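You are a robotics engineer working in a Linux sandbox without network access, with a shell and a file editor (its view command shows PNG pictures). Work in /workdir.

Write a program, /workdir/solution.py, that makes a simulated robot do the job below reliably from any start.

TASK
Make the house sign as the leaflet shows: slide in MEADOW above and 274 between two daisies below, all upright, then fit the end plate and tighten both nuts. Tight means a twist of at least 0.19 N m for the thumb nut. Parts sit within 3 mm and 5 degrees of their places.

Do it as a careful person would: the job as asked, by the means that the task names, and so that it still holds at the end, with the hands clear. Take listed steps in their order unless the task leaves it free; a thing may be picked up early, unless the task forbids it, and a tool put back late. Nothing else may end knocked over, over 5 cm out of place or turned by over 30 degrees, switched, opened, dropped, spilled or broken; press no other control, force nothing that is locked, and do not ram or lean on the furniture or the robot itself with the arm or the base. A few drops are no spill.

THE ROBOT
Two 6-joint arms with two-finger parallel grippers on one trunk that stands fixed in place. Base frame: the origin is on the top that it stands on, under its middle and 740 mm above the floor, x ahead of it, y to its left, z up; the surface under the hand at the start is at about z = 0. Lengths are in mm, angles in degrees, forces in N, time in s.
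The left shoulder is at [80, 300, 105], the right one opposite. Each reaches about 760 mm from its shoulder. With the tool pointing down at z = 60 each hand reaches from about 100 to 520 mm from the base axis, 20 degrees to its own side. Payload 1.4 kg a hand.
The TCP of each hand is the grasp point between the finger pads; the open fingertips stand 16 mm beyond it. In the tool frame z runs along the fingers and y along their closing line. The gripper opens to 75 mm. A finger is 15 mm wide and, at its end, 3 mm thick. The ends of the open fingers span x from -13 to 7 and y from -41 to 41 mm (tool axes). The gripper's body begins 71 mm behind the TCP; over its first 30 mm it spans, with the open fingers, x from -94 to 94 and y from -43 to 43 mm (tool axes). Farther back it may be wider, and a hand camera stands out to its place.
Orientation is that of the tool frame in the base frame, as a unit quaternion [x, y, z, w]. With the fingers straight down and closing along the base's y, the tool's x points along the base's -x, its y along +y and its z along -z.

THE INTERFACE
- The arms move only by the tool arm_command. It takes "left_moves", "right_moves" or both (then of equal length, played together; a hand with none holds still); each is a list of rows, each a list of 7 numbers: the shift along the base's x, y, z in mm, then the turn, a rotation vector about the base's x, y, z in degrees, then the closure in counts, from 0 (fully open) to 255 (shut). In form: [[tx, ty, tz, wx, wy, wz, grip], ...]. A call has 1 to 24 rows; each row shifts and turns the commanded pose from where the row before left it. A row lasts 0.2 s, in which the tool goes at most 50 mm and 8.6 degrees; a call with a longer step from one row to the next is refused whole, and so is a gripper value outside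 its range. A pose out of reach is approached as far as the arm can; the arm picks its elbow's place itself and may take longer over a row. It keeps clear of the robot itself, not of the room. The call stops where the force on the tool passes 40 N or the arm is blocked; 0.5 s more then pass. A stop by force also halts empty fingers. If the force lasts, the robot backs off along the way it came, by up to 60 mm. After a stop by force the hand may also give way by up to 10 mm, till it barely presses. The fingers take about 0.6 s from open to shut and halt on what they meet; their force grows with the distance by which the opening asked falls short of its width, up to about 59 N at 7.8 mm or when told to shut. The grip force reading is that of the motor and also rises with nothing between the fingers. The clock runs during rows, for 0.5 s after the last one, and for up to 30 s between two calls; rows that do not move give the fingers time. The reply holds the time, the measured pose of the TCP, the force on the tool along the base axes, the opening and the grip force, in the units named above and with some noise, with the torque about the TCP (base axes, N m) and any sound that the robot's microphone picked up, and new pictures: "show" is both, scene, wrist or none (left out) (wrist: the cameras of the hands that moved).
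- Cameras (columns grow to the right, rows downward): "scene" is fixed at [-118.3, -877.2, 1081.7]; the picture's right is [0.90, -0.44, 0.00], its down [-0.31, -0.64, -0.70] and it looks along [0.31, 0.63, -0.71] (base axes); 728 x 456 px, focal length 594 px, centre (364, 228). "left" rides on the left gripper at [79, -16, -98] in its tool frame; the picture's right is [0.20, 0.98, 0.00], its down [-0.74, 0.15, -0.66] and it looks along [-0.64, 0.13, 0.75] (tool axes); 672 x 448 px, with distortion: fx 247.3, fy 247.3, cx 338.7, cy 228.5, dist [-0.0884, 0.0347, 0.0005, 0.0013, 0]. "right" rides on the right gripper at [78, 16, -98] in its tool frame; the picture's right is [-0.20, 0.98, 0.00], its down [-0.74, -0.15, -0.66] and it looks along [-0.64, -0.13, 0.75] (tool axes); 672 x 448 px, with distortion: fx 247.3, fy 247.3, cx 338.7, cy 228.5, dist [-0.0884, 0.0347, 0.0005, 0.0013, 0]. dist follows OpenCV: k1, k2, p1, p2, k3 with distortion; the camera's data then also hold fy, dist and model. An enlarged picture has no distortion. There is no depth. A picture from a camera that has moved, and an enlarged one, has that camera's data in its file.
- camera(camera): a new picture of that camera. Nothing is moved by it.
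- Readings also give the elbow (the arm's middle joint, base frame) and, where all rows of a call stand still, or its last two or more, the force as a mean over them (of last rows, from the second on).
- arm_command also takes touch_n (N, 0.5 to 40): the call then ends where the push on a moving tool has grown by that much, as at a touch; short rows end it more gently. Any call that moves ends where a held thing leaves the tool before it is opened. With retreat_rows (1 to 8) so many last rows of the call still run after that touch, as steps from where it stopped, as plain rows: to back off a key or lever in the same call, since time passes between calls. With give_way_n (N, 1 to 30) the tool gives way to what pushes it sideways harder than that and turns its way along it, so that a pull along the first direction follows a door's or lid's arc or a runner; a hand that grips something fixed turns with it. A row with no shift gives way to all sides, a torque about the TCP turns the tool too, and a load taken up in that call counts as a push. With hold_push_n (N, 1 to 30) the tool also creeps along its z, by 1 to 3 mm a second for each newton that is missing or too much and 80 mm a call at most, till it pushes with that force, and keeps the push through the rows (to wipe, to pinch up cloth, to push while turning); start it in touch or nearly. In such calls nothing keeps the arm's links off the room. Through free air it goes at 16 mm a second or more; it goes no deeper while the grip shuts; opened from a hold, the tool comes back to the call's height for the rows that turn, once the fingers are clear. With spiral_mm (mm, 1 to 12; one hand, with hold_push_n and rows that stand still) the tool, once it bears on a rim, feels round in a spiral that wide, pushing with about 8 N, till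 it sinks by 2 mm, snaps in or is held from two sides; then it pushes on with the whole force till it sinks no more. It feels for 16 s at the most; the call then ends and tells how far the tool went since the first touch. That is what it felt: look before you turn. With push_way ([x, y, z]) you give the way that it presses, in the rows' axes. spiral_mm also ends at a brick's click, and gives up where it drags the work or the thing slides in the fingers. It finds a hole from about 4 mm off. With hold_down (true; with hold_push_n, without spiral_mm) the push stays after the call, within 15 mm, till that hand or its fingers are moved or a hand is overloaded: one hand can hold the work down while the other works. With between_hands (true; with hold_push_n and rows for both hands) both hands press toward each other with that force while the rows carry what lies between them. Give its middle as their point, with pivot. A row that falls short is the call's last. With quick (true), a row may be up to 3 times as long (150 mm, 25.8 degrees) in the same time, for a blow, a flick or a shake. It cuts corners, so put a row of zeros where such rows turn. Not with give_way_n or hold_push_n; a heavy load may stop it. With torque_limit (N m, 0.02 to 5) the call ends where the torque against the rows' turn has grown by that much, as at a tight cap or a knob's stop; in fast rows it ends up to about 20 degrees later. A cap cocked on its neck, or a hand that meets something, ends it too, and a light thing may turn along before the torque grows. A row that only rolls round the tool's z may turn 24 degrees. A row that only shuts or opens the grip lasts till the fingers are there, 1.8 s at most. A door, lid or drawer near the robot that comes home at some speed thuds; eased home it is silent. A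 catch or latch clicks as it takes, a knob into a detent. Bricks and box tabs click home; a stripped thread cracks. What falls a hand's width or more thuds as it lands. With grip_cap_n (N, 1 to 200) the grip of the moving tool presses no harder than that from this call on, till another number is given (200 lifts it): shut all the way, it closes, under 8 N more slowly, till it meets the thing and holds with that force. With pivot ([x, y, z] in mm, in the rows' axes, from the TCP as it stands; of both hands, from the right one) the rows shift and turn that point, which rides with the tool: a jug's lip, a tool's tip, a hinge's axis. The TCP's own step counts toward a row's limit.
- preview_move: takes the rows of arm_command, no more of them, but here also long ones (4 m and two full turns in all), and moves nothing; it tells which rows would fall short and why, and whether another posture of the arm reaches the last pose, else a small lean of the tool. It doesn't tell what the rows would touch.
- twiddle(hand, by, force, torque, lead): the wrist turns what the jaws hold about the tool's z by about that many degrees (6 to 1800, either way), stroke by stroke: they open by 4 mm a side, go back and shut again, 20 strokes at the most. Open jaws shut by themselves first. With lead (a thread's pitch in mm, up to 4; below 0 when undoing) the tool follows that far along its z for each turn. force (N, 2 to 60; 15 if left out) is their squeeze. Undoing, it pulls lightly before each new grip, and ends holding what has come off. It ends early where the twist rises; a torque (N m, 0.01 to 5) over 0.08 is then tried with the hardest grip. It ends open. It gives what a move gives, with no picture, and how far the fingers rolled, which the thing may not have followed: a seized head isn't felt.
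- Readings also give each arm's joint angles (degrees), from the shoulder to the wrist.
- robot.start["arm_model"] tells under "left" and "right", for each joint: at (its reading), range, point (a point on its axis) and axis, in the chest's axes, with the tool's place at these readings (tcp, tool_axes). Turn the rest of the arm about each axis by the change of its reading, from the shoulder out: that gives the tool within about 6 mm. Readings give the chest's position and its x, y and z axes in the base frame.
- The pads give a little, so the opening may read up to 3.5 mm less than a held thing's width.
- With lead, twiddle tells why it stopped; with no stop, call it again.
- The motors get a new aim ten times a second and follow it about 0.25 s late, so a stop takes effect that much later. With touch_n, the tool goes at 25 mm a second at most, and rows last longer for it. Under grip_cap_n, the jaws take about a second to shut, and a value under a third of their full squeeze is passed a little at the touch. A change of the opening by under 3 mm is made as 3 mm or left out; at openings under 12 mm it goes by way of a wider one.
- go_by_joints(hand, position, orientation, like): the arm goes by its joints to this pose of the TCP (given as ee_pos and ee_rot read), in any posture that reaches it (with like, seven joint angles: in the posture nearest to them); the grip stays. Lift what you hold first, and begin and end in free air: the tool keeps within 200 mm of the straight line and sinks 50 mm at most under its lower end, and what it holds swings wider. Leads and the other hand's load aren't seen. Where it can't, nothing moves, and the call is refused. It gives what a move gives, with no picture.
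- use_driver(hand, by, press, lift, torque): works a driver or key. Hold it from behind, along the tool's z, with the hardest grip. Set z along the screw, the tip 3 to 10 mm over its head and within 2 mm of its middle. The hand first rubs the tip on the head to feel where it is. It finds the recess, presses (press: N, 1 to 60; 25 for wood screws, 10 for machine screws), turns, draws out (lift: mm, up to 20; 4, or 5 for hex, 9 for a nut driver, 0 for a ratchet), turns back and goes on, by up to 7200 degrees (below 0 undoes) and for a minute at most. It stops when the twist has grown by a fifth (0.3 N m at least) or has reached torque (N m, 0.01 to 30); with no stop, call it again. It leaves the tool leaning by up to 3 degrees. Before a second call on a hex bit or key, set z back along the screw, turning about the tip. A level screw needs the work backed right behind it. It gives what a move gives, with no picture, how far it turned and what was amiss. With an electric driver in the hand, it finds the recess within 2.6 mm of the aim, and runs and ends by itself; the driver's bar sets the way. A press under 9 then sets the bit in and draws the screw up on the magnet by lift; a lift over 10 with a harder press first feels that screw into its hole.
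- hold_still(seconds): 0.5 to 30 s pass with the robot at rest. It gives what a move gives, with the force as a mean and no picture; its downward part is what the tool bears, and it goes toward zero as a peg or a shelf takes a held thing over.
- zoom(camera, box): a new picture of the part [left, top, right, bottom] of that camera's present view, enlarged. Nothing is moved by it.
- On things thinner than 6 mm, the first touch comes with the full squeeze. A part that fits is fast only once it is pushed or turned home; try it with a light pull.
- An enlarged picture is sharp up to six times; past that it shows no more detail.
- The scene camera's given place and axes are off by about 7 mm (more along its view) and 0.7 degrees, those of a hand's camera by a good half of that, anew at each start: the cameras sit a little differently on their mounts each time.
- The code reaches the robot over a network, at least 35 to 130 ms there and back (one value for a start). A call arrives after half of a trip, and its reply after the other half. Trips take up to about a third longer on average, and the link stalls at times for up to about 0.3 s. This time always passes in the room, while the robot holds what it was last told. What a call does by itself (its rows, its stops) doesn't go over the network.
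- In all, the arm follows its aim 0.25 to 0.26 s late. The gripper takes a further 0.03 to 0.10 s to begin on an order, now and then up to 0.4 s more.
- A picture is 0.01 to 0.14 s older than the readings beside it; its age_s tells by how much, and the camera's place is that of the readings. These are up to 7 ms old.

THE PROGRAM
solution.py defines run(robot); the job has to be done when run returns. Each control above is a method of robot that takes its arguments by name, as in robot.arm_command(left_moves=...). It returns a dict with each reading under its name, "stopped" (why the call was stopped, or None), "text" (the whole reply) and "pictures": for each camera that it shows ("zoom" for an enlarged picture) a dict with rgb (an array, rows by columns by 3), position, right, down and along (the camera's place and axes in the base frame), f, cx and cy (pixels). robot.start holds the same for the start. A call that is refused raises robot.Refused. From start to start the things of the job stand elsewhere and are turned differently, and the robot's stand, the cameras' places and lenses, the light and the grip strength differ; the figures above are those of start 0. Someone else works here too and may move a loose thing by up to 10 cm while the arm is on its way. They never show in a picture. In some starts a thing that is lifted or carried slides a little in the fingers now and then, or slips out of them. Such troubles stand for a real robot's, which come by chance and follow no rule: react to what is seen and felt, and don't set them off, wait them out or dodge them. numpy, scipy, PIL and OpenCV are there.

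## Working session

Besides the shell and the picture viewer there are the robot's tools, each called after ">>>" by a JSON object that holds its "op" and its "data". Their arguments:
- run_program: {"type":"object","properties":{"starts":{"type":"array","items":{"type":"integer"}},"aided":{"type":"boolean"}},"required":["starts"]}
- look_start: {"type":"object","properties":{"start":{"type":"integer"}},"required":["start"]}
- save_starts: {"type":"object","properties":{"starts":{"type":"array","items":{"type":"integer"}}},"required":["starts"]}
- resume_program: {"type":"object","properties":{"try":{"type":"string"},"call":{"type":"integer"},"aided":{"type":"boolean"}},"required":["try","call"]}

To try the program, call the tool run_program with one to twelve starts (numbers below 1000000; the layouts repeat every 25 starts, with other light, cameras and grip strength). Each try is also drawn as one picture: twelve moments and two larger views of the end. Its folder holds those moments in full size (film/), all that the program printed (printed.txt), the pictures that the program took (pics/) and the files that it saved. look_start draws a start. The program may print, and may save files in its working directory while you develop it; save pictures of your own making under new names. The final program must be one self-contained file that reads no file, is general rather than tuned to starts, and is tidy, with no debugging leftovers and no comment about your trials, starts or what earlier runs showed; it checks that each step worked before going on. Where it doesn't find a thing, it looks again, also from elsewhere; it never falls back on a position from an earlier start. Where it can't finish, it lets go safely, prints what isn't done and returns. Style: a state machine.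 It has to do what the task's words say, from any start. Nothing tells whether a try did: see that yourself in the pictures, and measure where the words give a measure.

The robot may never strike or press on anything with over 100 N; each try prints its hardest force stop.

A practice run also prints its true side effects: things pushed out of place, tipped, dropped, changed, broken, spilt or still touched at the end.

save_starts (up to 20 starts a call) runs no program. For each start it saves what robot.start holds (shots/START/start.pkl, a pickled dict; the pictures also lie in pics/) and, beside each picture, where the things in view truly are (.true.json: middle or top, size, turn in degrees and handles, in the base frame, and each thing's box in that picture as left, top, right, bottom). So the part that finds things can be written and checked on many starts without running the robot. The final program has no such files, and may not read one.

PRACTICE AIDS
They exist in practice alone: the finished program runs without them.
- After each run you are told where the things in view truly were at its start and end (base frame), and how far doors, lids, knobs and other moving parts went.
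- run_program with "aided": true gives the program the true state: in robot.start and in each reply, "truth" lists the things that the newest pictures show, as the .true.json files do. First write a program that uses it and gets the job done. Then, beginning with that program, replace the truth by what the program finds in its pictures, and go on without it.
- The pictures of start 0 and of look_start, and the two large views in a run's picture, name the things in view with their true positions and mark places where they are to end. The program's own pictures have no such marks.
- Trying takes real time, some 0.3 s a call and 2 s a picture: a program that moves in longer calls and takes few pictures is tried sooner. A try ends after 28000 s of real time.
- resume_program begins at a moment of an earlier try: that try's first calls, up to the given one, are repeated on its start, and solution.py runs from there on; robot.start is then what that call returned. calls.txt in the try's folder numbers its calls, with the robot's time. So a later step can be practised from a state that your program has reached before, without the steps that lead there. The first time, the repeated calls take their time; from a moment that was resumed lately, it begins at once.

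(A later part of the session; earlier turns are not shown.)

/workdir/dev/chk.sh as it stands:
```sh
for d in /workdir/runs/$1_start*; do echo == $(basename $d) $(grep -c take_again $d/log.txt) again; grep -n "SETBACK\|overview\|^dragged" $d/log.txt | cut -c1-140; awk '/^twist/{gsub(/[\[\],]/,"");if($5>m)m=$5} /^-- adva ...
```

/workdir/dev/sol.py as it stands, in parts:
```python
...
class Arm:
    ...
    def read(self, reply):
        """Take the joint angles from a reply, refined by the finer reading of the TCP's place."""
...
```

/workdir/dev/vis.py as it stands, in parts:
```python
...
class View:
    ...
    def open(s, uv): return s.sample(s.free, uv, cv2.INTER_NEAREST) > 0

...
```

View /tmp/m.jpg

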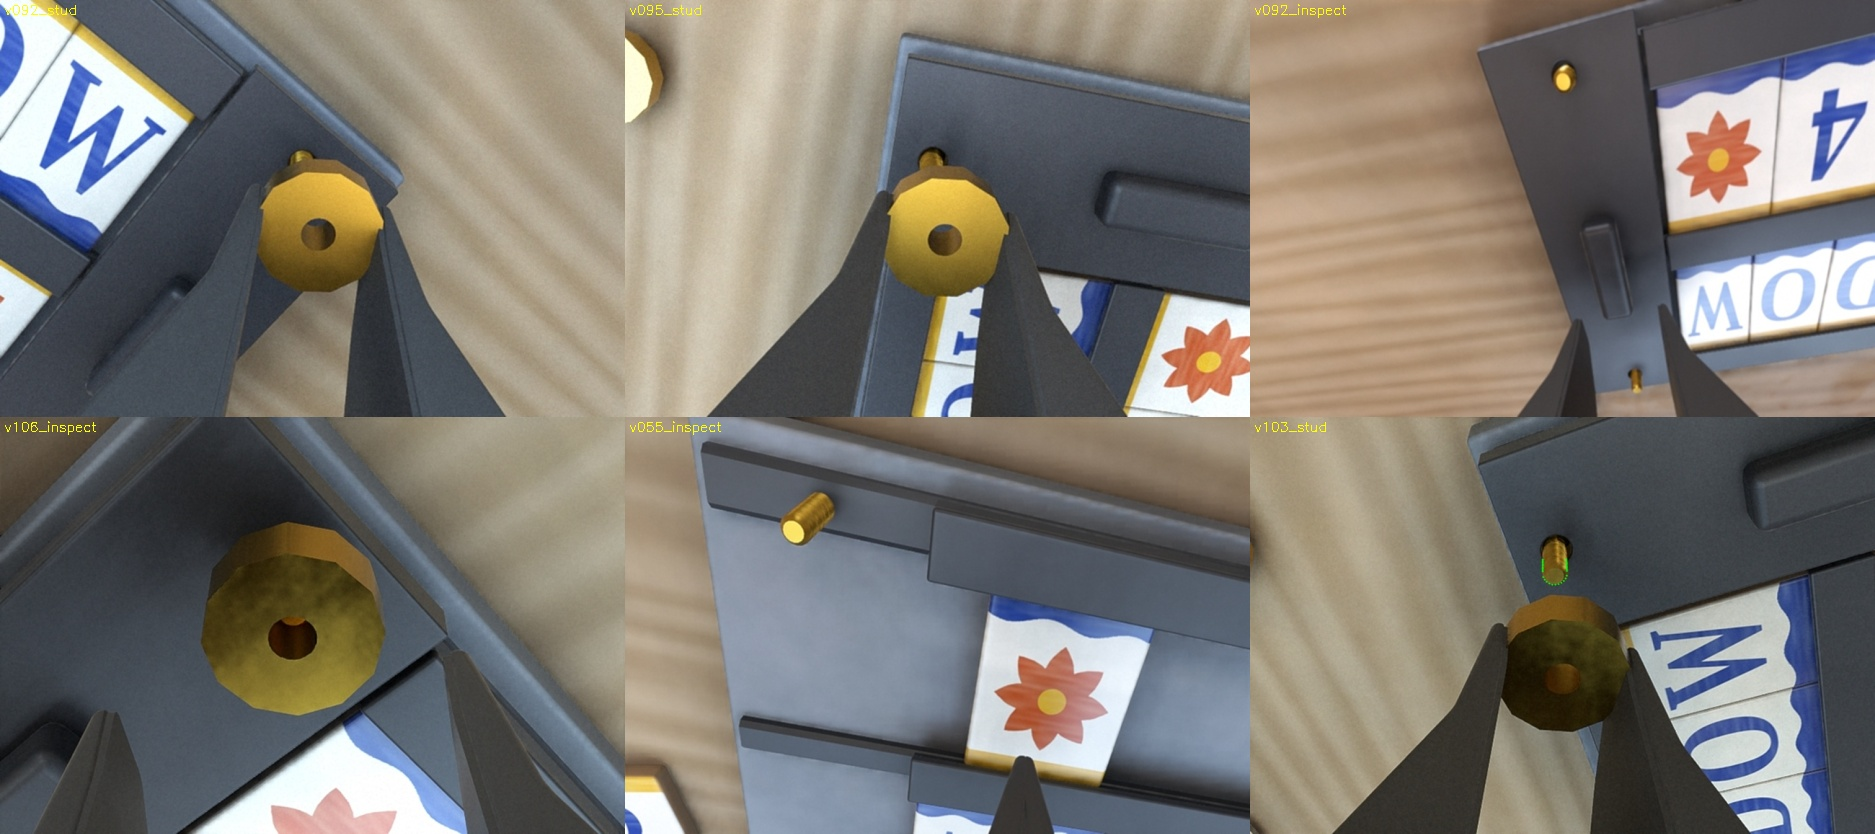

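>>> {"op": "run_program", "data": {"starts": [162,160,154,145,149]}}

```text
start 162: the program ran to its end; ended at 752 s after 482 calls; force stops 0; side effects: none; picture: runs/048_start162/film.png
truly, at the start (base frame, mm): slate sign frame middle [401.0, 136.0, 19.0], turned 84.0 degrees; letter m tile middle [213.0, 79.0, 4.0], turned 95.0 degrees; letter e tile middle [632.0, 69.0, 4.0], turned -33.0 degrees; letter a tile middle [633.0, -87.0, 4.0], turned 91.0 degrees; letter d tile middle [352.0, -97.0, 4.0], turned 130.0 degrees; letter o tile middle [742.0, 140.0, 4.0], turned -119.0 degrees; letter w tile middle [128.0, -47.0, 4.0], turned 152.0 degrees; daisy tile middle [757.0, 14.0, 4.0], turned -79.0 degrees; number two tile middle [79.0, 110.0, 4.0], turned 56.0 degrees; number seven tile middle [722.0, -302.0, 4.0], turned 116.0 degrees; number four tile middle [138.0, -210.0, 4.0], turned 65.0 degrees; daisy tile middle [218.0, -20.0, 4.0], turned 147.0 degrees; end plate middle [390.0, -192.0, 10.0], turned -89.0 degrees; thumb nut middle [543.0, -172.0, 7.0], turned -128.0 degrees; thumb nut middle [263.0, -190.0, 7.0], turned 142.0 degrees; leaflet middle [433.0, -350.0, 133.0], turned 180.0 degrees
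truly, at the end (base frame, mm): slate sign frame middle [401.0, 136.0, 19.0], turned 84.0 degrees; letter m tile middle [359.0, 51.0, 18.0], turned 84.0 degrees; letter e tile middle [363.0, 86.0, 18.0], turned 84.0 degrees; letter a tile middle [366.0, 121.0, 18.0], turned 84.0 degrees; letter d tile middle [370.0, 155.0, 18.0], turned 84.0 degrees; letter o tile middle [374.0, 190.0, 18.0], turned 84.0 degrees; letter w tile middle [377.0, 225.0, 18.0], turned 84.0 degrees; daisy tile middle [757.0, 14.0, 4.0], turned -79.0 degrees; number two tile middle [441.0, 203.0, 18.0], turned 84.0 degrees; number seven tile middle [678.0, -105.0, 4.0], turned 155.0 degrees; number four tile middle [138.0, -210.0, 4.0], turned 65.0 degrees; daisy tile middle [437.0, 162.0, 18.0], turned 84.0 degrees; end plate middle [390.0, -192.0, 10.0], turned -89.0 degrees; thumb nut middle [543.0, -172.0, 7.0], turned -128.0 degrees; thumb nut middle [263.0, -190.0, 7.0], turned 142.0 degrees; leaflet middle [433.0, -350.0, 133.0], turned 180.0 degrees
Stopped, since the 7 tile is not seen where it was. Not in place: the 7 tile, the 4 tile, the daisy tile, the end plate, a thumb nut, a thumb nut

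start 160: the program ran to its end; ended at 1124 s after 729 calls; force stops 0; side effects: none; picture: runs/048_start160/film.png
truly, at the start (base frame, mm): slate sign frame middle [219.0, 528.0, 19.0], turned -176.0 degrees; letter m tile middle [425.0, 267.0, 4.0], turned 151.0 degrees; letter e tile middle [451.0, 716.0, 4.0], turned -88.0 degrees; letter a tile middle [146.0, 673.0, 4.0], turned -179.0 degrees; letter d tile middle [306.0, 364.0, 4.0], turned -58.0 degrees; letter o tile middle [97.0, 750.0, 4.0], turned 66.0 degrees; letter w tile middle [130.0, 46.0, 4.0], turned -90.0 degrees; daisy tile middle [299.0, 698.0, 4.0], turned 170.0 degrees; number two tile middle [389.0, 117.0, 4.0], turned 38.0 degrees; number seven tile middle [545.0, 721.0, 4.0], turned 85.0 degrees; number four tile middle [199.0, 113.0, 4.0], turned 31.0 degrees; daisy tile middle [143.0, 202.0, 4.0], turned -21.0 degrees; end plate middle [460.0, 444.0, 10.0], turned 0.0 degrees; thumb nut middle [425.0, 606.0, 7.0], turned -49.0 degrees; thumb nut middle [455.0, 169.0, 7.0], turned -180.0 degrees; starfish picture tile middle [368.0, -261.0, 5.0], turned -93.0 degrees
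truly, at the end (base frame, mm): slate sign frame middle [218.0, 528.0, 19.0], turned -176.0 degrees; letter m tile middle [309.0, 502.0, 18.0], turned -176.0 degrees; letter e tile middle [274.0, 499.0, 18.0], turned -176.0 degrees; letter a tile middle [239.0, 497.0, 18.0], turned -176.0 degrees; letter d tile middle [204.0, 494.0, 18.0], turned -176.0 degrees; letter o tile middle [170.0, 492.0, 18.0], turned -176.0 degrees; letter w tile middle [135.0, 490.0, 18.0], turned -176.0 degrees; daisy tile middle [301.0, 567.0, 18.0], turned -176.0 degrees; number two tile middle [259.0, 564.0, 18.0], turned -176.0 degrees; number seven tile middle [217.0, 561.0, 18.0], turned -176.0 degrees; number four tile middle [176.0, 559.0, 18.0], turned -176.0 degrees; daisy tile middle [134.0, 556.0, 18.0], turned -176.0 degrees; end plate middle [87.0, 521.0, 28.0], turned 4.0 degrees; thumb nut middle [83.0, 587.0, 32.0], turned 109.0 degrees; thumb nut middle [92.0, 453.0, 32.0], turned -93.0 degrees; lighthouse picture tile middle [368.0, -355.0, 5.0], turned -4.0 degrees
The sign is assembled and both nuts are tight.

start 154: the program ran to its end; ended at 1283 s after 942 calls; force stops 0; side effects: none; picture: runs/048_start154/film.png
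truly, at the start (base frame, mm): slate sign frame middle [254.0, 320.0, 19.0], turned -109.0 degrees; letter m tile middle [468.0, 90.0, 4.0], turned -159.0 degrees; letter e tile middle [133.0, 567.0, 4.0], turned 162.0 degrees; letter a tile middle [436.0, 707.0, 4.0], turned 75.0 degrees; letter d tile middle [496.0, 13.0, 4.0], turned -100.0 degrees; letter o tile middle [211.0, 596.0, 4.0], turned -30.0 degrees; letter w tile middle [287.0, 59.0, 4.0], turned 43.0 degrees; daisy tile middle [549.0, 674.0, 4.0], turned 78.0 degrees; number two tile middle [370.0, -15.0, 4.0], turned 151.0 degrees; number seven tile middle [457.0, 599.0, 4.0], turned 97.0 degrees; number four tile middle [177.0, 59.0, 4.0], turned -115.0 degrees; daisy tile middle [522.0, -87.0, 4.0], turned -134.0 degrees; end plate middle [470.0, 293.0, 10.0], turned -13.0 degrees; thumb nut middle [445.0, 480.0, 7.0], turned 46.0 degrees; thumb nut middle [494.0, 158.0, 7.0], turned 158.0 degrees; sun picture tile middle [368.0, -267.0, 5.0], turned 2.0 degrees
truly, at the end (base frame, mm): slate sign frame middle [254.0, 320.0, 19.0], turned -109.0 degrees; letter m tile middle [314.0, 393.0, 18.0], turned -109.0 degrees; letter e tile middle [304.0, 360.0, 18.0], turned -109.0 degrees; letter a tile middle [292.0, 327.0, 18.0], turned -109.0 degrees; letter d tile middle [281.0, 294.0, 18.0], turned -109.0 degrees; letter o tile middle [270.0, 261.0, 18.0], turned -109.0 degrees; letter w tile middle [258.0, 228.0, 18.0], turned -109.0 degrees; daisy tile middle [196.0, 252.0, 18.0], turned -110.0 degrees; number two tile middle [237.0, 371.0, 18.0], turned -110.0 degrees; number seven tile middle [223.0, 331.0, 18.0], turned -110.0 degrees; number four tile middle [210.0, 292.0, 18.0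], turned -110.0 degrees; daisy tile middle [251.0, 411.0, 18.0], turned -110.0 degrees; end plate middle [211.0, 195.0, 28.0], turned -109.0 degrees; thumb nut middle [275.0, 174.0, 32.0], turned 79.0 degrees; thumb nut middle [149.0, 218.0, 32.0], turned -149.0 degrees; pennant picture tile middle [274.0, -455.0, 5.0], turned -94.0 degrees
The sign is assembled and both nuts are tight.

start 145: the program ran to its end; ended at 1075 s after 726 calls; force stops 0; side effects: none; picture: runs/048_start145/film.png
truly, at the start (base frame, mm): slate sign frame middle [324.0, 310.0, 19.0], turned -90.0 degrees; letter m tile middle [421.0, -42.0, 4.0], turned -64.0 degrees; letter e tile middle [64.0, 517.0, 4.0], turned 0.0 degrees; letter a tile middle [620.0, 601.0, 4.0], turned -136.0 degrees; letter d tile middle [473.0, 119.0, 4.0], turned 25.0 degrees; letter o tile middle [181.0, 269.0, 4.0], turned -63.0 degrees; letter w tile middle [360.0, 26.0, 4.0], turned 82.0 degrees; daisy tile middle [288.0, 700.0, 4.0], turned 33.0 degrees; number two tile middle [92.0, 128.0, 4.0], turned -54.0 degrees; number seven tile middle [442.0, 606.0, 4.0], turned -165.0 degrees; number four tile middle [640.0, 3.0, 4.0], turned -48.0 degrees; daisy tile middle [267.0, 22.0, 4.0], turned 50.0 degrees; end plate middle [481.0, 331.0, 10.0], turned 8.0 degrees; thumb nut middle [467.0, 533.0, 7.0], turned -18.0 degrees; thumb nut middle [461.0, 204.0, 7.0], turned 179.0 degrees; sun picture tile middle [368.0, -267.0, 5.0], turned 2.0 degrees
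truly, at the end (base frame, mm): slate sign frame middle [325.0, 310.0, 19.0], turned -90.0 degrees; letter m tile middle [358.0, 398.0, 18.0], turned -90.0 degrees; letter e tile middle [358.0, 363.0, 18.0], turned -90.0 degrees; letter a tile middle [358.0, 329.0, 18.0], turned -90.0 degrees; letter d tile middle [359.0, 294.0, 18.0], turned -90.0 degrees; letter o tile middle [358.0, 259.0, 18.0], turned -90.0 degrees; letter w tile middle [359.0, 224.0, 18.0], turned -90.0 degrees; daisy tile middle [292.0, 394.0, 18.0], turned -90.0 degrees; number two tile middle [292.0, 353.0, 18.0], turned -90.0 degrees; number seven tile middle [292.0, 311.0, 18.0], turned -90.0 degrees; number four tile middle [292.0, 269.0, 18.0], turned -90.0 degrees; daisy tile middle [293.0, 227.0, 18.0], turned -90.0 degrees; end plate middle [326.0, 178.0, 28.0], turned 90.0 degrees; thumb nut middle [259.0, 179.0, 32.0], turned 85.0 degrees; thumb nut middle [393.0, 179.0, 32.0], turned -52.0 degrees; pennant picture tile middle [274.0, -455.0, 5.0], turned -94.0 degrees
The sign is assembled and both nuts are tight.

start 149: the program ran to its end; ended at 1207 s after 830 calls; force stops 0; side effects: none; picture: runs/048_start149/film.png
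truly, at the start (base frame, mm): slate sign frame middle [242.0, 76.0, 19.0], turned 166.0 degrees; letter m tile middle [369.0, -119.0, 4.0], turned -22.0 degrees; letter e tile middle [211.0, 312.0, 4.0], turned 91.0 degrees; letter a tile middle [183.0, 233.0, 4.0], turned 96.0 degrees; letter d tile middle [394.0, -251.0, 4.0], turned 83.0 degrees; letter o tile middle [464.0, 311.0, 4.0], turned -69.0 degrees; letter w tile middle [390.0, -335.0, 4.0], turned 84.0 degrees; daisy tile middle [171.0, 389.0, 4.0], turned 155.0 degrees; number seven tile middle [562.0, 358.0, 4.0], turned 39.0 degrees; number four tile middle [471.0, -292.0, 4.0], turned 150.0 degrees; daisy tile middle [521.0, -377.0, 4.0], turned 32.0 degrees; end plate middle [466.0, 19.0, 10.0], turned -5.0 degrees; thumb nut middle [466.0, 135.0, 7.0], turned -84.0 degrees; thumb nut middle [439.0, -181.0, 7.0], turned -171.0 degrees; number five tile middle [369.0, 330.0, 4.0], turned -94.0 degrees; sun picture tile middle [368.0, -567.0, 5.0], turned 2.0 degrees
truly, at the end (base frame, mm): slate sign frame middle [242.0, 76.0, 19.0], turned 166.0 degrees; letter m tile middle [319.0, 22.0, 18.0], turned 166.0 degrees; letter e tile middle [286.0, 31.0, 18.0], turned 166.0 degrees; letter a tile middle [252.0, 40.0, 18.0], turned 166.0 degrees; letter d tile middle [218.0, 49.0, 18.0], turned 166.0 degrees; letter o tile middle [184.0, 56.0, 18.0], turned 166.0 degrees; letter w tile middle [151.0, 65.0, 18.0], turned 166.0 degrees; daisy tile middle [170.0, 129.0, 18.0], turned 166.0 degrees; number two tile middle [292.0, 98.0, 18.0], turned 166.0 degrees; number seven tile middle [251.0, 108.0, 18.0], turned 166.0 degrees; number four tile middle [211.0, 119.0, 18.0], turned 166.0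 degrees; daisy tile middle [332.0, 88.0, 18.0], turned 166.0 degrees; end plate middle [114.0, 108.0, 28.0], turned -14.0 degrees; thumb nut middle [131.0, 173.0, 32.0], turned -27.0 degrees; thumb nut middle [99.0, 43.0, 32.0], turned -141.0 degrees; sail picture tile middle [274.0, -567.0, 5.0], turned -85.0 degrees
The sign is assembled and both nuts are tight.
```

```bash
cd /workdir && bash dev/chk.sh 048 | cut -c1-200; n=$(grep -n -- "-- choose 7" runs/048_start162/log.txt | head -1 | cut -d: -f1); tail -n +$n runs/048_start162/log.txt | cut -c1-170
```

```text
== 048_start145 0 again
73:dragged [11.   5.3  1.9] 3.68 [2.8, 2.1, 0.5]
331:dragged [17.1  8.   9.1] 5.53 [4.2, 0.9, 1.8]
twist 0.35; twist 0.37; 
== 048_start149 0 again
370:SETBACK the daisy tile is not seen where it was
twist 0.44; twist 0.44; 
== 048_start154 0 again
123:SETBACK the D tile is not seen where it was
405:dragged [14.1 10.8  2.4] 4.65 [1.9, 2.6, 2.5]
twist 0.39; twist 0.39; 
== 048_start160 0 again
242:SETBACK the fingers missed the 2 tile
289:dragged [10.7 10.4  0.8] 4.01 [2.6, 2.6, 1.9]
twist 0.44; twist 0.42; 
== 048_start162 0 again
171:dragged [14.3 -3.4  3.5] 4.22 [2.4, -0.2, 1.1]
327:dragged [ 4.7 -5.6 -4.9] 1.92 [-2.6, -1.6, 1.3]
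332:SETBACK the 7 tile is not seen where it was
347:dragged [ 3.6 -3.8 -3.4] 2.19 [-3.2, -2.7, 0.8]
356:SETBACK the 7 tile is not seen where it was
379:dragged [ 8.  -4.2  0.5] 2.86 [2.2, -0.2, 0.8]
399:dragged [ 9.6 -2.3 -2.8] 2.85 [1.1, -0.4, 1.5]
404:SETBACK the 7 tile is not seen where it was
418:SETBACK a pose is beyond the right arm's reach
431:dragged [ 5.7 -0.7 -5.7] 1.59 [-1.9, -1.2, 0.9]
436:SETBACK the 7 tile is not seen where it was

-- choose 7 #406 615s
grip left 55.00 -30 inf [ 727.6 -302.     0. ]
touch left 0 inf 165.86 23.49 -110.17 [-12.6  12.2] 46.20
touch left 75.00 inf 165.86 23.49 -110.17 [-12.6  12.2] 46.20
touch right 0 inf 165.86 23.49 -110.17 [-12.6  12.2] 46.20
touch right 75.00 11.88 2.67 47.47 -112.20 [ 13. -17.] 11.43
-- approach 7 #406 618s
measure v068 1.00/131
at [-2.6  0.5  1.4  0.   0.  -0.2]
-- drag 7 #410 627s
pressed [-69.4 166.1  -0. ] [4.8 0.3 3.7] 2.33 [-5.4, 0.1, 0.4] 47.47
dragged [ 4.7 -5.6 -4.9] 1.92 [-2.6, -1.6, 1.3]
-- choose 7 #418 638s
grip right 42.00 41 7.40 [ 658.8 -144.4    0. ]
-- approach 7 #418 639s
measure v069 None
SETBACK the 7 tile is not seen where it was
-- recover 7 #420 643s
-- choose 7 #421 643s
-- search 7 #421 643s
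-- choose 7 #421 643s
grip left 55.00 -30 inf [ 728.3 -304.5    0. ]
touch left 0 inf 165.70 23.49 -110.17 [-12.6  12.2] 46.20
touch left 75.00 inf 165.70 23.49 -110.17 [-12.6  12.2] 46.20
touch right 0 inf 165.70 23.49 -110.17 [-12.6  12.2] 46.20
touch right 75.00 14.06 -2.06 47.41 -117.55 [  8.7 -14.5] 6.27
-- approach 7 #421 645s
measure v070 1.00/142
at [-0.6 -3.3  0.5  0.   0.  -0.5]
-- drag 7 #424 651s
pressed [-92.8 199.5  -0. ] [ 6.2  1.  16.7] 4.58 [-4.8, -1.0, 1.1] 47.41
dragged [ 3.6 -3.8 -3.4] 2.19 [-3.2, -2.7, 0.8]
-- choose 7 #432 663s
grip right 42.00 41 11.39 [ 636.2 -109.     0. ]
touch left 0 1.58 -43.41 40.31 99.12 [8.4 3.2] 34.06
touch left 75.00 3.72 -46.88 48.30 95.69 [8.6 2.6] 27.88
touch right 0 1.03 18.75 23.81 104.94 [1.1 8.9] 47.24
touch right 75.00 3.03 -1.55 34.28 -0.20 [4.1 8. ] 33.84
-- approach 7 #432 668s
measure v071 None
SETBACK the 7 tile is not seen where it was
-- recover 7 #435 676s
-- choose 7 #435 676s
-- search 7 #435 676s
-- choose 7 #435 676s
grip left 55.00 -30 inf [ 731.6 -303.7    0. ]
touch left 0 inf 165.23 23.49 -110.17 [-12.6  12.2] 46.20
touch left 75.00 inf 165.23 23.49 -110.17 [-12.6  12.2] 46.20
touch right 0 inf 165.23 23.49 -110.17 [-12.6  12.2] 46.20
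touch right 75.00 15.09 -4.74 51.53 -116.43 [  0.7 -18.2] 0.96
-- approach 7 #435 678s
measure v072 1.00/142
-- choose 7 #439 687s
grip left 55.00 -30 inf [ 733.5 -290.8    0. ]
touch left 0 inf 174.92 23.49 -110.17 [-12.6  12.2] 46.20
touch left 75.00 inf 174.92 23.49 -110.17 [-12.6  12.2] 46.20
touch right 0 inf 174.92 23.49 -110.17 [-12.6  12.2] 46.20
touch right 75.00 12.74 5.08 53.18 -102.05 [-10.2 -18.8] 14.80
-- approach 7 #439 689s
measure v073 1.00/142
at [-0.4 -1.   2.2  0.   0.   0. ]
-- drag 7 #441 692s
pressed [-37.2 114.1  -0. ] [4.3 1.  1.3] 1.71 [-3.5, 0.7, 1.0] 53.18
dragged [ 8.  -4.2  0.5] 2.86 [2.2, -0.2, 0.8]
-- choose 7 #447 701s
grip left 55.00 -30 inf [ 701.  -181.7    0. ]
touch left 0 inf 174.95 23.49 -110.17 [-12.6  12.2] 46.20
touch left 75.00 inf 174.95 23.49 -110.17 [-12.6  12.2] 46.20
touch right 0 1.34 11.82 32.76 -109.11 [3.6 8.2] 35.27
touch right 75.00 3.47 14.32 40.71 -106.65 [3.3 8.4] 26.58
-- approach 7 #447 705s
measure v074 None 1.00/142
-- choose 7 #449 710s
grip left 55.00 -30 inf [ 720.5 -194.4    0. ]
touch left 0 inf -141.64 23.49 -110.17 [-12.6  12.2] 46.20
touch left 75.00 inf -141.64 23.49 -110.17 [-12.6  12.2] 46.20
touch right 0 1.79 5.65 36.72 -114.42 [12.3 -0.3] 25.44
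touch right 75.00 3.68 6.77 52.05 50.61 [8.6 2.7] 23.45
-- approach 7 #449 713s
measure v075 1.00/142
at [-1.   3.3 -1.8  0.   0.  -0.3]
-- drag 7 #451 717s
pressed [-96.6  71.1  -0. ] [5.4 1.9 3.6] 2.27 [-1.5, -1.2, 0.8] 36.72
dragged [ 9.6 -2.3 -2.8] 2.85 [1.1, -0.4, 1.5]
-- choose 7 #455 723s
grip right 55.00 41 7.44 [ 628.3 -130.9    0. ]
-- approach 7 #455 724s
measure v076 None
SETBACK the 7 tile is not seen where it was
-- recover 7 #458 728s
-- choose 7 #459 729s
-- search 7 #459 729s
-- choose 7 #459 729s
grip left 55.00 -30 inf [ 720.8 -197.8    0. ]
touch left 0 inf -141.94 23.49 -110.17 [-12.6  12.2] 46.20
touch left 75.00 inf -141.94 23.49 -110.17 [-12.6  12.2] 46.20
touch right 0 1.83 -29.97 47.69 68.10 [ 8.6 -2.8] 25.14
touch right 75.00 3.68 3.50 51.79 53.67 [8.7 2.3] 27.28
-- approach 7 #459 732s
measure v077 1.00/142
at [-11.3   0.8   0.3   0.    0.   -4.9]
-- drag 7 #461 736s
SETBACK a pose is beyond the right arm's reach
-- recover 7 #466 741s
-- choose 7 #466 741s
grip left 55.00 -30 inf [ 732.  -200.7    0. ]
touch left 0 inf -146.78 23.49 -110.17 [-12.6  12.2] 46.20
touch left 75.00 inf -146.78 23.49 -110.17 [-12.6  12.2] 46.20
touch right 0 1.94 22.08 40.69 -96.89 [7.  0.5] 34.73
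touch right 75.00 3.70 19.70 47.57 -99.51 [7.3 5.3] 25.09
-- approach 7 #466 744s
measure v078 0.99/141
at [ 0.5 -1.9 -0.3  0.   0.   0.1]
-- drag 7 #469 752s
pressed [-103.6  194.1   -0. ] [3.8 4.  2.1] 2.25 [-3.7, 0.4, -0.2] 40.69
dragged [ 5.7 -0.7 -5.7] 1.59 [-1.9, -1.2, 0.9]
-- choose 7 #474 760s
grip left 55.00 41 13.26 [630.4  -9.4   0. ]
-- approach 7 #474 760s
measure v079 None
SETBACK the 7 tile is not seen where it was
-- recover 7 #478 767s
-- choose 7 #480 768s
-- search 7 #480 768s
-- choose 7 #480 768s
grip left 55.00 -30 inf [ 732.  -198.7    0. ]
touch left 0 inf -146.70 23.49 -110.17 [-12.6  12.2] 46.20
touch left 75.00 inf -146.70 23.49 -110.17 [-12.6  12.2] 46.20
touch right 0 1.87 -25.89 48.05 72.60 [ 9.  -2.1] 29.04
touch right 75.00 3.78 1.33 54.27 56.70 [8.6 2.7] 25.14
-- give_up 7 #480 771s
-- finish 7 #480 771s
```

```bash
cd /workdir; cat > /tmp/s2.py <<'EOF'
import glob,re
for f in sorted(glob.glob('runs/0[34]*/log.txt')):
    if int(f[5:8])<35: continue
    L=open(f).read().split('\n')
    for i,l in enumerate(L):
        if l.startswith('pressed'):
            lean=l.split()[-1]
            t=[x for x in L[max(0,i-14):i] if x.startswith('touch') and lean in x]
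            nxt=[x for x in L[i+1:i+14] if x.startswith(('at ','SETBACK','measure'))][:2]
            print(f[5:-8],'|',(t[-1][6:] if t else ''),'|',l[8:-6],'|',L[i+1][8:],'|',' '.join(x[:34] for x in nxt).replace('measure ',''))
EOF
python /tmp/s2.py | sed 's/  */ /g'
```

```text
035_start29 | left 0 0.89 40.28 19.60 -106.25 [-7.1 5.6] 50.50 | [-45.8 -38.8 -0. ] [1.9 1.1 1.4] 0.90 [2.0, 2.8, 2.8] | [7.3 5. 2. ] 2.74 [2.5, 2.6, 1.0] | v083 1.00/142 at [ 0.8 -8.7 1.9 0. 0. -0.1]
035_start35 | left 0 2.10 48.36 28.44 -90.04 [-7.2 5.3] 48.18 | [-168.8 -62.6 -0. ] [-0.9 1.8 2.3] 0.70 [0.1, -1.0, 0.6] | [7.4 7.1 2.1] 2.31 [1.8, 1.6, 0.9] | v062 0.99/141 at [-0.2 -4.5 -0.3 0. 0. 0. ]
035_start45 | left 0 1.33 24.59 39.12 -41.18 [ 5.1 -1.8] 24.48 | [-76.3 -24.2 -0. ] [3.7 2.7 4.5] 1.63 [2.0, 1.5, 1.3] | [9.7 3.2 3.5] 2.98 [4.4, 1.0, 1.4] | v016 1.00/130 at [-1.8 3.6 0.5 0. 0. -1.2]
035_start45 | right 0 1.30 29.95 31.75 -105.62 [-1.9 -8.8] 39.31 | [-86.6 -49.9 -0. ] [ 6.6 3.8 11.6] 2.91 [0.6, 1.2, 3.6] | [15.1 8.8 11.9] 4.94 [4.2, 2.2, 1.2] | v072 None 1.00/142 at [ 8.7 16.4 -0.7 0. 0. -0.4]
035_start62 | left 0 1.55 -19.57 39.37 99.27 [ 0.9 -5.4] 34.90 | [-56.5 20.1 -0. ] [ 3.7 -0.5 3.8] 1.39 [-2.5, 1.2, 0.4] | [ 8.8 -2.2 4.4] 2.55 [3.9, -1.4, 0.0] | v038 None 1.00/130 at [-2.1 9.1 0.6 0. 0. -0. ]
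038_start62 | right 75.00 10.29 7.82 46.29 -107.87 [ 12.6 -12.8] 17.62 | [-71.1 186.9 -0. ] [2.4 0.7 3.4] 1.27 [-0.7, -0.6, 0.5] | [ 0.3 2.2 -5.2] 0.61 [-1.0, -0.6, 0.1] | v002 None SETBACK the 7 tile is not seen whe
038_start62 | right 75.00 12.02 10.12 47.88 -102.44 [ 9.1 -15.1] 21.36 | [-70.7 165.5 -0. ] [3.6 1.3 3.8] 2.03 [0.2, -0.6, 0.1] | [ 5.8 -9.7 -6. ] 1.97 [1.5, -1.8, -0.4] | v004 None SETBACK the 7 tile is not seen whe
038_start62 | right 75.00 15.21 -13.07 58.04 43.77 [ -0.4 -18.2] 4.42 | [-78.6 205.5 -0. ] [4.8 1.6 5.2] 2.45 [3.6, 0.0, 0.7] | [ 10.9 -13.6 1.4] 3.75 [-2.9, -2.1, 2.7] | v007 None 1.00/142 v008 0.97/138
038_start62 | right 0 1.21 18.16 28.83 -107.66 [5.8 6.9] 41.55 | [-79. 61.4 -0. ] [7. 4.2 2.3] 2.88 [2.6, 1.1, 3.7] | [12. -0.2 2.5] 3.52 [2.1, 0.6, 2.8] | v009 1.00/142 at [-10.9 -2.8 -0.2 0. 0. 
038_start62 | left 0 2.15 -32.59 55.83 89.35 [-6.4 -7.8] 22.00 | [-180.4 86.4 -0. ] [ 2.6 -0.3 2.7] 1.10 [-1.6, 1.7, 0.3] | [ 8.7 -1.8 8.8] 4.38 [6.4, -3.9, -1.7] | v040 None SETBACK the daisy tile is not seen
038_start62 | left 0 2.06 -10.25 55.61 -89.86 [-3.2 -8.4] 22.46 | [-133.7 41.5 -0. ] [ 3.3 -0.9 1.3] 1.50 [1.2, -0.8, 1.0] | [ 5.8 -2.1 2.6] 2.87 [2.1, 0.6, -0.4] | v042 None 1.00/142 at [ 7.9 15.1 -0.3 0. 0. -5.2]
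038_start62 | left 0 0.80 -22.11 16.77 109.31 [-4.2 -8. ] 52.24 | [-92.6 37.6 -0. ] [ 3.5 -2.4 3.9] 1.80 [-5.8, 2.3, 1.2] | [13. -4.3 2.7] 4.38 [2.1, -0.5, 2.4] | v043 1.00/142 at [-1.2 8.2 -0.3 0. 0. 0.8]
039_start62 | right 75.00 12.70 1.63 46.78 -115.87 [ 12.1 -15.5] 8.86 | [-73.7 185.9 -0. ] [3.9 3.1 4.5] 2.19 [2.2, 0.6, 1.0] | [ 2.9 -2.7 -4.8] 1.50 [-3.7, -2.9, 0.6] | v002 None SETBACK the 7 tile is not seen whe
039_start62 | right 75.00 6.58 11.67 50.55 -98.66 [ 6.2 -17.7] 22.34 | [-30.4 95.3 -0. ] [3.4 1.3 1.7] 1.64 [-4.7, 0.4, 1.6] | [ 8.1 -5.6 1.3] 3.10 [2.8, -0.6, 1.9] | v005 1.00/142
039_start62 | right 0 1.59 -16.93 40.77 76.43 [8.8 2.2] 37.43 | [-98.5 17.2 -0. ] [3.9 1.3 0.4] 2.00 [-0.2, -0.2, 1.6] | [13.6 0.6 0.3] 3.47 [4.4, 1.1, 0.6] | v007 1.00/142 at [-5.5 -7.6 0.3 0. 0. -0.9]
039_start62 | right 0 0.34 -86.04 10.00 -120.00 [7.9 4.3] 56.47 | [ 2.1 39.9 -0. ] [1. 2.4 0.5] 0.30 [-0.4, 0.9, 17.1] | [ -5.7 -29.7 -0.1] 7.84 [2.3, -4.2, 12.1] | v019 1.00/142 at [-7.8 -7.2 1.6 0. 0. 0.3]
039_start62 | left 0 2.12 -9.97 55.66 -90.18 [-4.1 -8.7] 22.14 | [-127.9 56.9 -0. ] [ 3.3 -0.7 1.6] 1.67 [-1.4, 0.3, 0.2] | [ 7.7 -4.4 3. ] 3.28 [2.6, -0.6, -0.9] | v029 None 1.00/142 v030 1.00/142
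039_start62 | left 0 1.04 -21.84 23.86 -108.87 [-7.7 -4.8] 46.19 | [-74.3 29.8 -0. ] [ 7.1 -3.7 1.2] 2.61 [-3.2, 1.2, 1.6] | [12.4 -5. 2.9] 4.13 [2.1, -1.5, 1.4] | v031 1.00/142 at [11.3 0.7 0.4 0. 0. -0.5]
041_start54 | left 0 0.90 43.62 19.85 -103.32 [-7.5 5.1] 50.95 | [-96.3 -71.6 -0. ] [5.7 4.9 1.6] 2.38 [-3.1, -3.5, 2.6] | [13.6 10.6 2.9] 4.59 [4.1, 2.9, 2.7] | v082 None 1.00/142 at [ 7.6 -13.5 0.9 0. 0. 
041_start60 | left 0 1.20 32.03 30.24 85.56 [-5.4 7.3] 46.60 | [-58.9 -11.5 -0. ] [5.3 5.5 2. ] 2.46 [2.8, 1.6, 4.3] | [11.6 7.5 1.9] 3.67 [3.3, 1.7, 1.7] | v133 1.00/142 at [ 6. -8.5 1.3 0. 0. -0.5]
041_start70 | left 0 1.42 8.73 38.40 -97.95 [ 4.4 -3.4] 36.42 | [-100. -3. -0.] [4.7 2.5 2.6] 2.55 [-1.1, 0.0, 0.5] | [10. 4.8 1.5] 3.37 [3.9, 1.5, 1.1] | v117 1.00/130 at [-5.1 6.6 0.3 0. 0. -0.6]
041_start70 | right 0 1.35 31.07 34.00 -98.47 [-1.8 -8.8] 40.30 | [-34.3 -20.6 -0. ] [5.2 4.4 9.4] 2.79 [-3.3, -1.2, 0.4] | [14.4 8.9 10.1] 4.95 [3.0, 2.7, 1.6] | v178 1.00/142 at [ 0. 10.7 -1.7 0. 0. -0.1]
041_start87 | left 0 1.57 -20.67 39.84 99.06 [ 0.8 -5.4] 34.54 | [-58.3 14.2 -0. ] [ 5.7 -2.9 3.1] 2.20 [-5.2, 1.0, 0.9] | [12.6 -3.9 3.8] 3.77 [3.4, -0.7, 1.1] | v036 None 1.00/130 at [-7.9 13.2 1. 0. 0. 0. ]
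041_start87 | right 75.00 10.33 1.39 46.20 -112.81 [ 12.2 -12. ] 12.71 | [-65.6 167.6 -0. ] [ 4.6 -0.1 3.4] 2.51 [0.1, 0.8, 0.9] | [ 3.1 -8.9 -6.5] 2.64 [-4.7, -3.3, 1.6] | v069 None SETBACK the 7 tile is not seen whe
041_start87 | right 75.00 6.54 13.90 48.35 -96.05 [ 8.8 -15.2] 27.63 | [-99.5 196.2 -0. ] [ 1. 1.8 -3.2] 0.73 [1.2, 0.9, 0.0] | [ -2.3 -0. -15. ] 0.21 [-0.6, -0.9, 0.6] | v072 None SETBACK the 7 tile is not seen whe
041_start87 | right 75.00 5.61 -18.78 54.41 53.24 [ 8.5 -5.3] 21.86 | [-107.4 192. -0. ] [3.3 2.1 1.3] 1.91 [-1.7, -0.7, 1.5] | [ 9.7 -3.1 -1. ] 3.61 [1.4, -0.9, 2.8] | v074 1.00/142 at [-5.8 -6.5 -2.2 0. 0. -1.5]
041_start87 | left 0 2.06 -10.62 55.48 -90.24 [-3.3 -8.4] 22.36 | [-127.3 58.3 -0. ] [ 4.4 -0.9 0.4] 1.86 [-4.0, 0.8, 1.1] | [ 4.8 -2.8 -4.5] 2.27 [3.5, -2.3, -0.4] | v094 None SETBACK the daisy tile is not seen
041_start87 | left 0 1.63 -28.20 41.72 100.08 [-6.9 -5.8] 31.82 | [-116.3 29.4 -0. ] [ 4.8 -4.9 1.2] 2.37 [0.0, -0.8, 1.5] | [10.8 -4.5 3. ] 3.37 [2.1, -1.6, 0.8] | v097 None 1.00/142 at [ 5.6 12.8 0.2 0. 0. -1.1]
042_start85 | left 0 1.17 37.59 27.64 -113.31 [-6.1 6.7] 39.38 | [-86.1 -50.9 -0. ] [8.1 7.9 4.8] 3.21 [2.3, 2.6, 4.2] | [12.5 11.7 5. ] 4.74 [2.8, 2.5, 3.3] | v062 None 0.99/140 at [ 7.6 -12.8 1.2 0. 0. 
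044_start126 | right 0 0.47 87.60 10.00 89.20 [-1.8 -5.2] 59.84 | [ -2.5 -59.9 -0. ] [-0.2 -1.7 3.7] 0.63 [0.8, -2.6, 5.4] | [ 1.2 20.8 3.9] 5.16 [0.4, 3.4, 2.8] | v039 1.00/130 at [-2.1 6.3 -0. 0. 0. -0. ]
044_start134 | left 0 0.49 129.68 13.96 119.95 [-4. 3.8] 53.07 | [ 25.5 -30.8 -0. ] [ 2.6 -2.5 1.9] 0.47 [2.1, -0.4, 15.1] | [-19.7 17.7 1.5] 7.11 [-1.2, 3.4, 6.5] | v011 1.00/130 at [ 0.7 -1.1 0.1 0. 0. -0.1]
046_start136 | left 0 0.55 -172.11 15.72 120.00 [ 5.5 -0.3] 51.49 | [59.4 8.2 -0. ] [3. 0.9 2. ] 0.35 [2.2, 1.9, 13.8] | [-21.2 -7.9 2. ] 5.66 [-3.5, -0.8, 6.7] | v009 1.00/130 at [-2.5 -0.8 -0.2 0. 0. 0.1]
046_start136 | left 0 0.60 143.79 17.04 120.00 [-4.6 3. ] 50.28 | [ 32.3 -23.6 -0. ] [ 2.6 -1.5 2.1] 0.50 [2.1, -0.7, 14.5] | [-21.5 11.7 1.9] 6.38 [-2.8, 2.0, 5.1] | v024 0.99/129 at [ 1. -2.1 -0.8 0. 0. -1.3]
046_start136 | left 0 0.53 130.41 15.21 119.78 [-3.8 3.9] 51.98 | [ 25.9 -30.5 -0. ] [ 2.8 -1.7 1.5] 0.31 [2.4, -1.7, 15.1] | [-18.1 15.3 1.7] 6.01 [-1.9, 3.7, 6.2] | v025 1.00/130 at [ 2.2 -3.9 -0.6 0. 0. 0.4]
046_start136 | right 0 1.04 21.42 24.30 -110.61 [3.2 8.4] 45.34 | [-74.5 -29.2 -0. ] [6.2 4.4 3.6] 2.48 [1.7, 1.8, 2.0] | [13.4 6. 2.5] 3.74 [3.6, 1.2, 1.5] | v071 0.99/141 at [-6.1 -6. -0.2 0. 0. -1.1]
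046_start139 | left 0 0.48 130.06 13.65 119.93 [-3.6 4.2] 53.35 | [ 25.7 -30.6 -0. ] [ 2.3 -2. 2.3] 0.24 [2.3, -3.0, 15.2] | [-21.3 17.9 2. ] 7.26 [-1.1, 3.7, 6.4] | v041 1.00/130 at [ 0.3 -3.2 -0.6 0. 0. -0. ]
047_start142 | left 0 0.64 136.65 18.43 119.93 [ 3.3 -4.4] 48.99 | [ 29.1 -27.5 -0. ] [ 2.9 -2.2 3.5] 0.27 [1.9, -2.4, 14.5] | [-17.9 14.6 2.4] 6.27 [-2.1, 2.9, 5.0] | v009 1.00/130 at [-7.1 4.2 1. 0. 0. 0.5]
047_start144 | left 0 0.64 165.60 18.14 120.00 [-8.5 2.9] 49.24 | [ 58.1 -14.9 -0. ] [ 3.3 -0.2 2.4] 0.32 [3.8, 0.4, 13.5] | [-12. -0.2 -4.3] 3.13 [-1.4, 1.5, 3.7] | v053 None 0.99/121 v054 0.99/140
047_start144 | left 0 0.49 -155.00 13.69 -120.00 [-8.4 -3.2] 53.31 | [36.3 16.9 -0. ] [3.2 1.3 1.7] 0.55 [2.8, 0.4, 13.6] | [-24.1 -8. 1.3] 6.51 [-2.3, -1.2, 5.8] | v055 1.00/142 at [ 2.3 2.2 -1.3 0. 0. -0.5]
048_start145 | left 0 1.40 7.52 38.51 -97.12 [ 4.5 -3.4] 36.68 | [-77.4 -20.1 -0. ] [3.2 3.2 3. ] 1.82 [0.8, 0.8, 1.0] | [11. 5.3 1.9] 3.68 [2.8, 2.1, 0.5] | v016 1.00/130 at [-6.7 7.7 0.7 0. 0. -2. ]
048_start145 | right 0 1.34 34.86 33.72 -94.85 [-1.2 -8.9] 42.00 | [-88.4 -46.7 -0. ] [8. 3.9 7.7] 3.20 [-0.3, -0.7, 1.8] | [17.1 8. 9.1] 5.53 [4.2, 0.9, 1.8] | v072 None 1.00/142 at [ 6. 16.3 -0.8 0. 0. -2.1]
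048_start154 | left 0 0.91 38.25 20.01 -108.48 [-6.9 5.8] 49.68 | [-102.6 -62.3 -0. ] [1.4 2.9 2.4] 1.38 [0.0, 0.0, 0.8] | [14.1 10.8 2.4] 4.65 [1.9, 2.6, 2.5] | v092 0.99/141 at [ 1.6 -10.1 -0.3 0. 0. 
048_start160 | left 0 2.22 58.59 28.49 -90.69 [-7.9 4.4] 47.91 | [-210.8 -62.8 -0. ] [4.3 7. 0.5] 2.61 [-1.9, -0.4, 2.2] | [10.7 10.4 0.8] 4.01 [2.6, 2.6, 1.9] | v064 0.98/139 at [ 7. -9.1 -0.5 0. 0. -3. ]
048_start162 | left 0 1.60 -21.49 41.07 95.72 [ 0.7 -5.5] 34.92 | [-135.5 35. -0. ] [ 6.7 -2.7 3.5] 2.46 [0.9, -0.8, 1.1] | [14.3 -3.4 3.5] 4.22 [2.4, -0.2, 1.1] | v036 None 1.00/130 at [-6.1 11.6 -0.6 0. 0. 0.1]
048_start162 | right 75.00 11.88 2.67 47.47 -112.20 [ 13. -17.] 11.43 | [-69.4 166.1 -0. ] [4.8 0.3 3.7] 2.33 [-5.4, 0.1, 0.4] | [ 4.7 -5.6 -4.9] 1.92 [-2.6, -1.6, 1.3] | v069 None SETBACK the 7 tile is not seen whe
048_start162 | right 75.00 14.06 -2.06 47.41 -117.55 [ 8.7 -14.5] 6.27 | [-92.8 199.5 -0. ] [ 6.2 1. 16.7] 4.58 [-4.8, -1.0, 1.1] | [ 3.6 -3.8 -3.4] 2.19 [-3.2, -2.7, 0.8] | v071 None SETBACK the 7 tile is not seen whe
048_start162 | right 75.00 12.74 5.08 53.18 -102.05 [-10.2 -18.8] 14.80 | [-37.2 114.1 -0. ] [4.3 1. 1.3] 1.71 [-3.5, 0.7, 1.0] | [ 8. -4.2 0.5] 2.86 [2.2, -0.2, 0.8] | v074 None 1.00/142
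048_start162 | right 0 1.79 5.65 36.72 -114.42 [12.3 -0.3] 25.44 | [-96.6 71.1 -0. ] [5.4 1.9 3.6] 2.27 [-1.5, -1.2, 0.8] | [ 9.6 -2.3 -2.8] 2.85 [1.1, -0.4, 1.5] | v076 None SETBACK the 7 tile is not seen whe
048_start162 | right 0 1.94 22.08 40.69 -96.89 [7. 0.5] 34.73 | [-103.6 194.1 -0. ] [3.8 4. 2.1] 2.25 [-3.7, 0.4, -0.2] | [ 5.7 -0.7 -5.7] 1.59 [-1.9, -1.2, 0.9] | v079 None SETBACK the 7 tile is not seen whe
```

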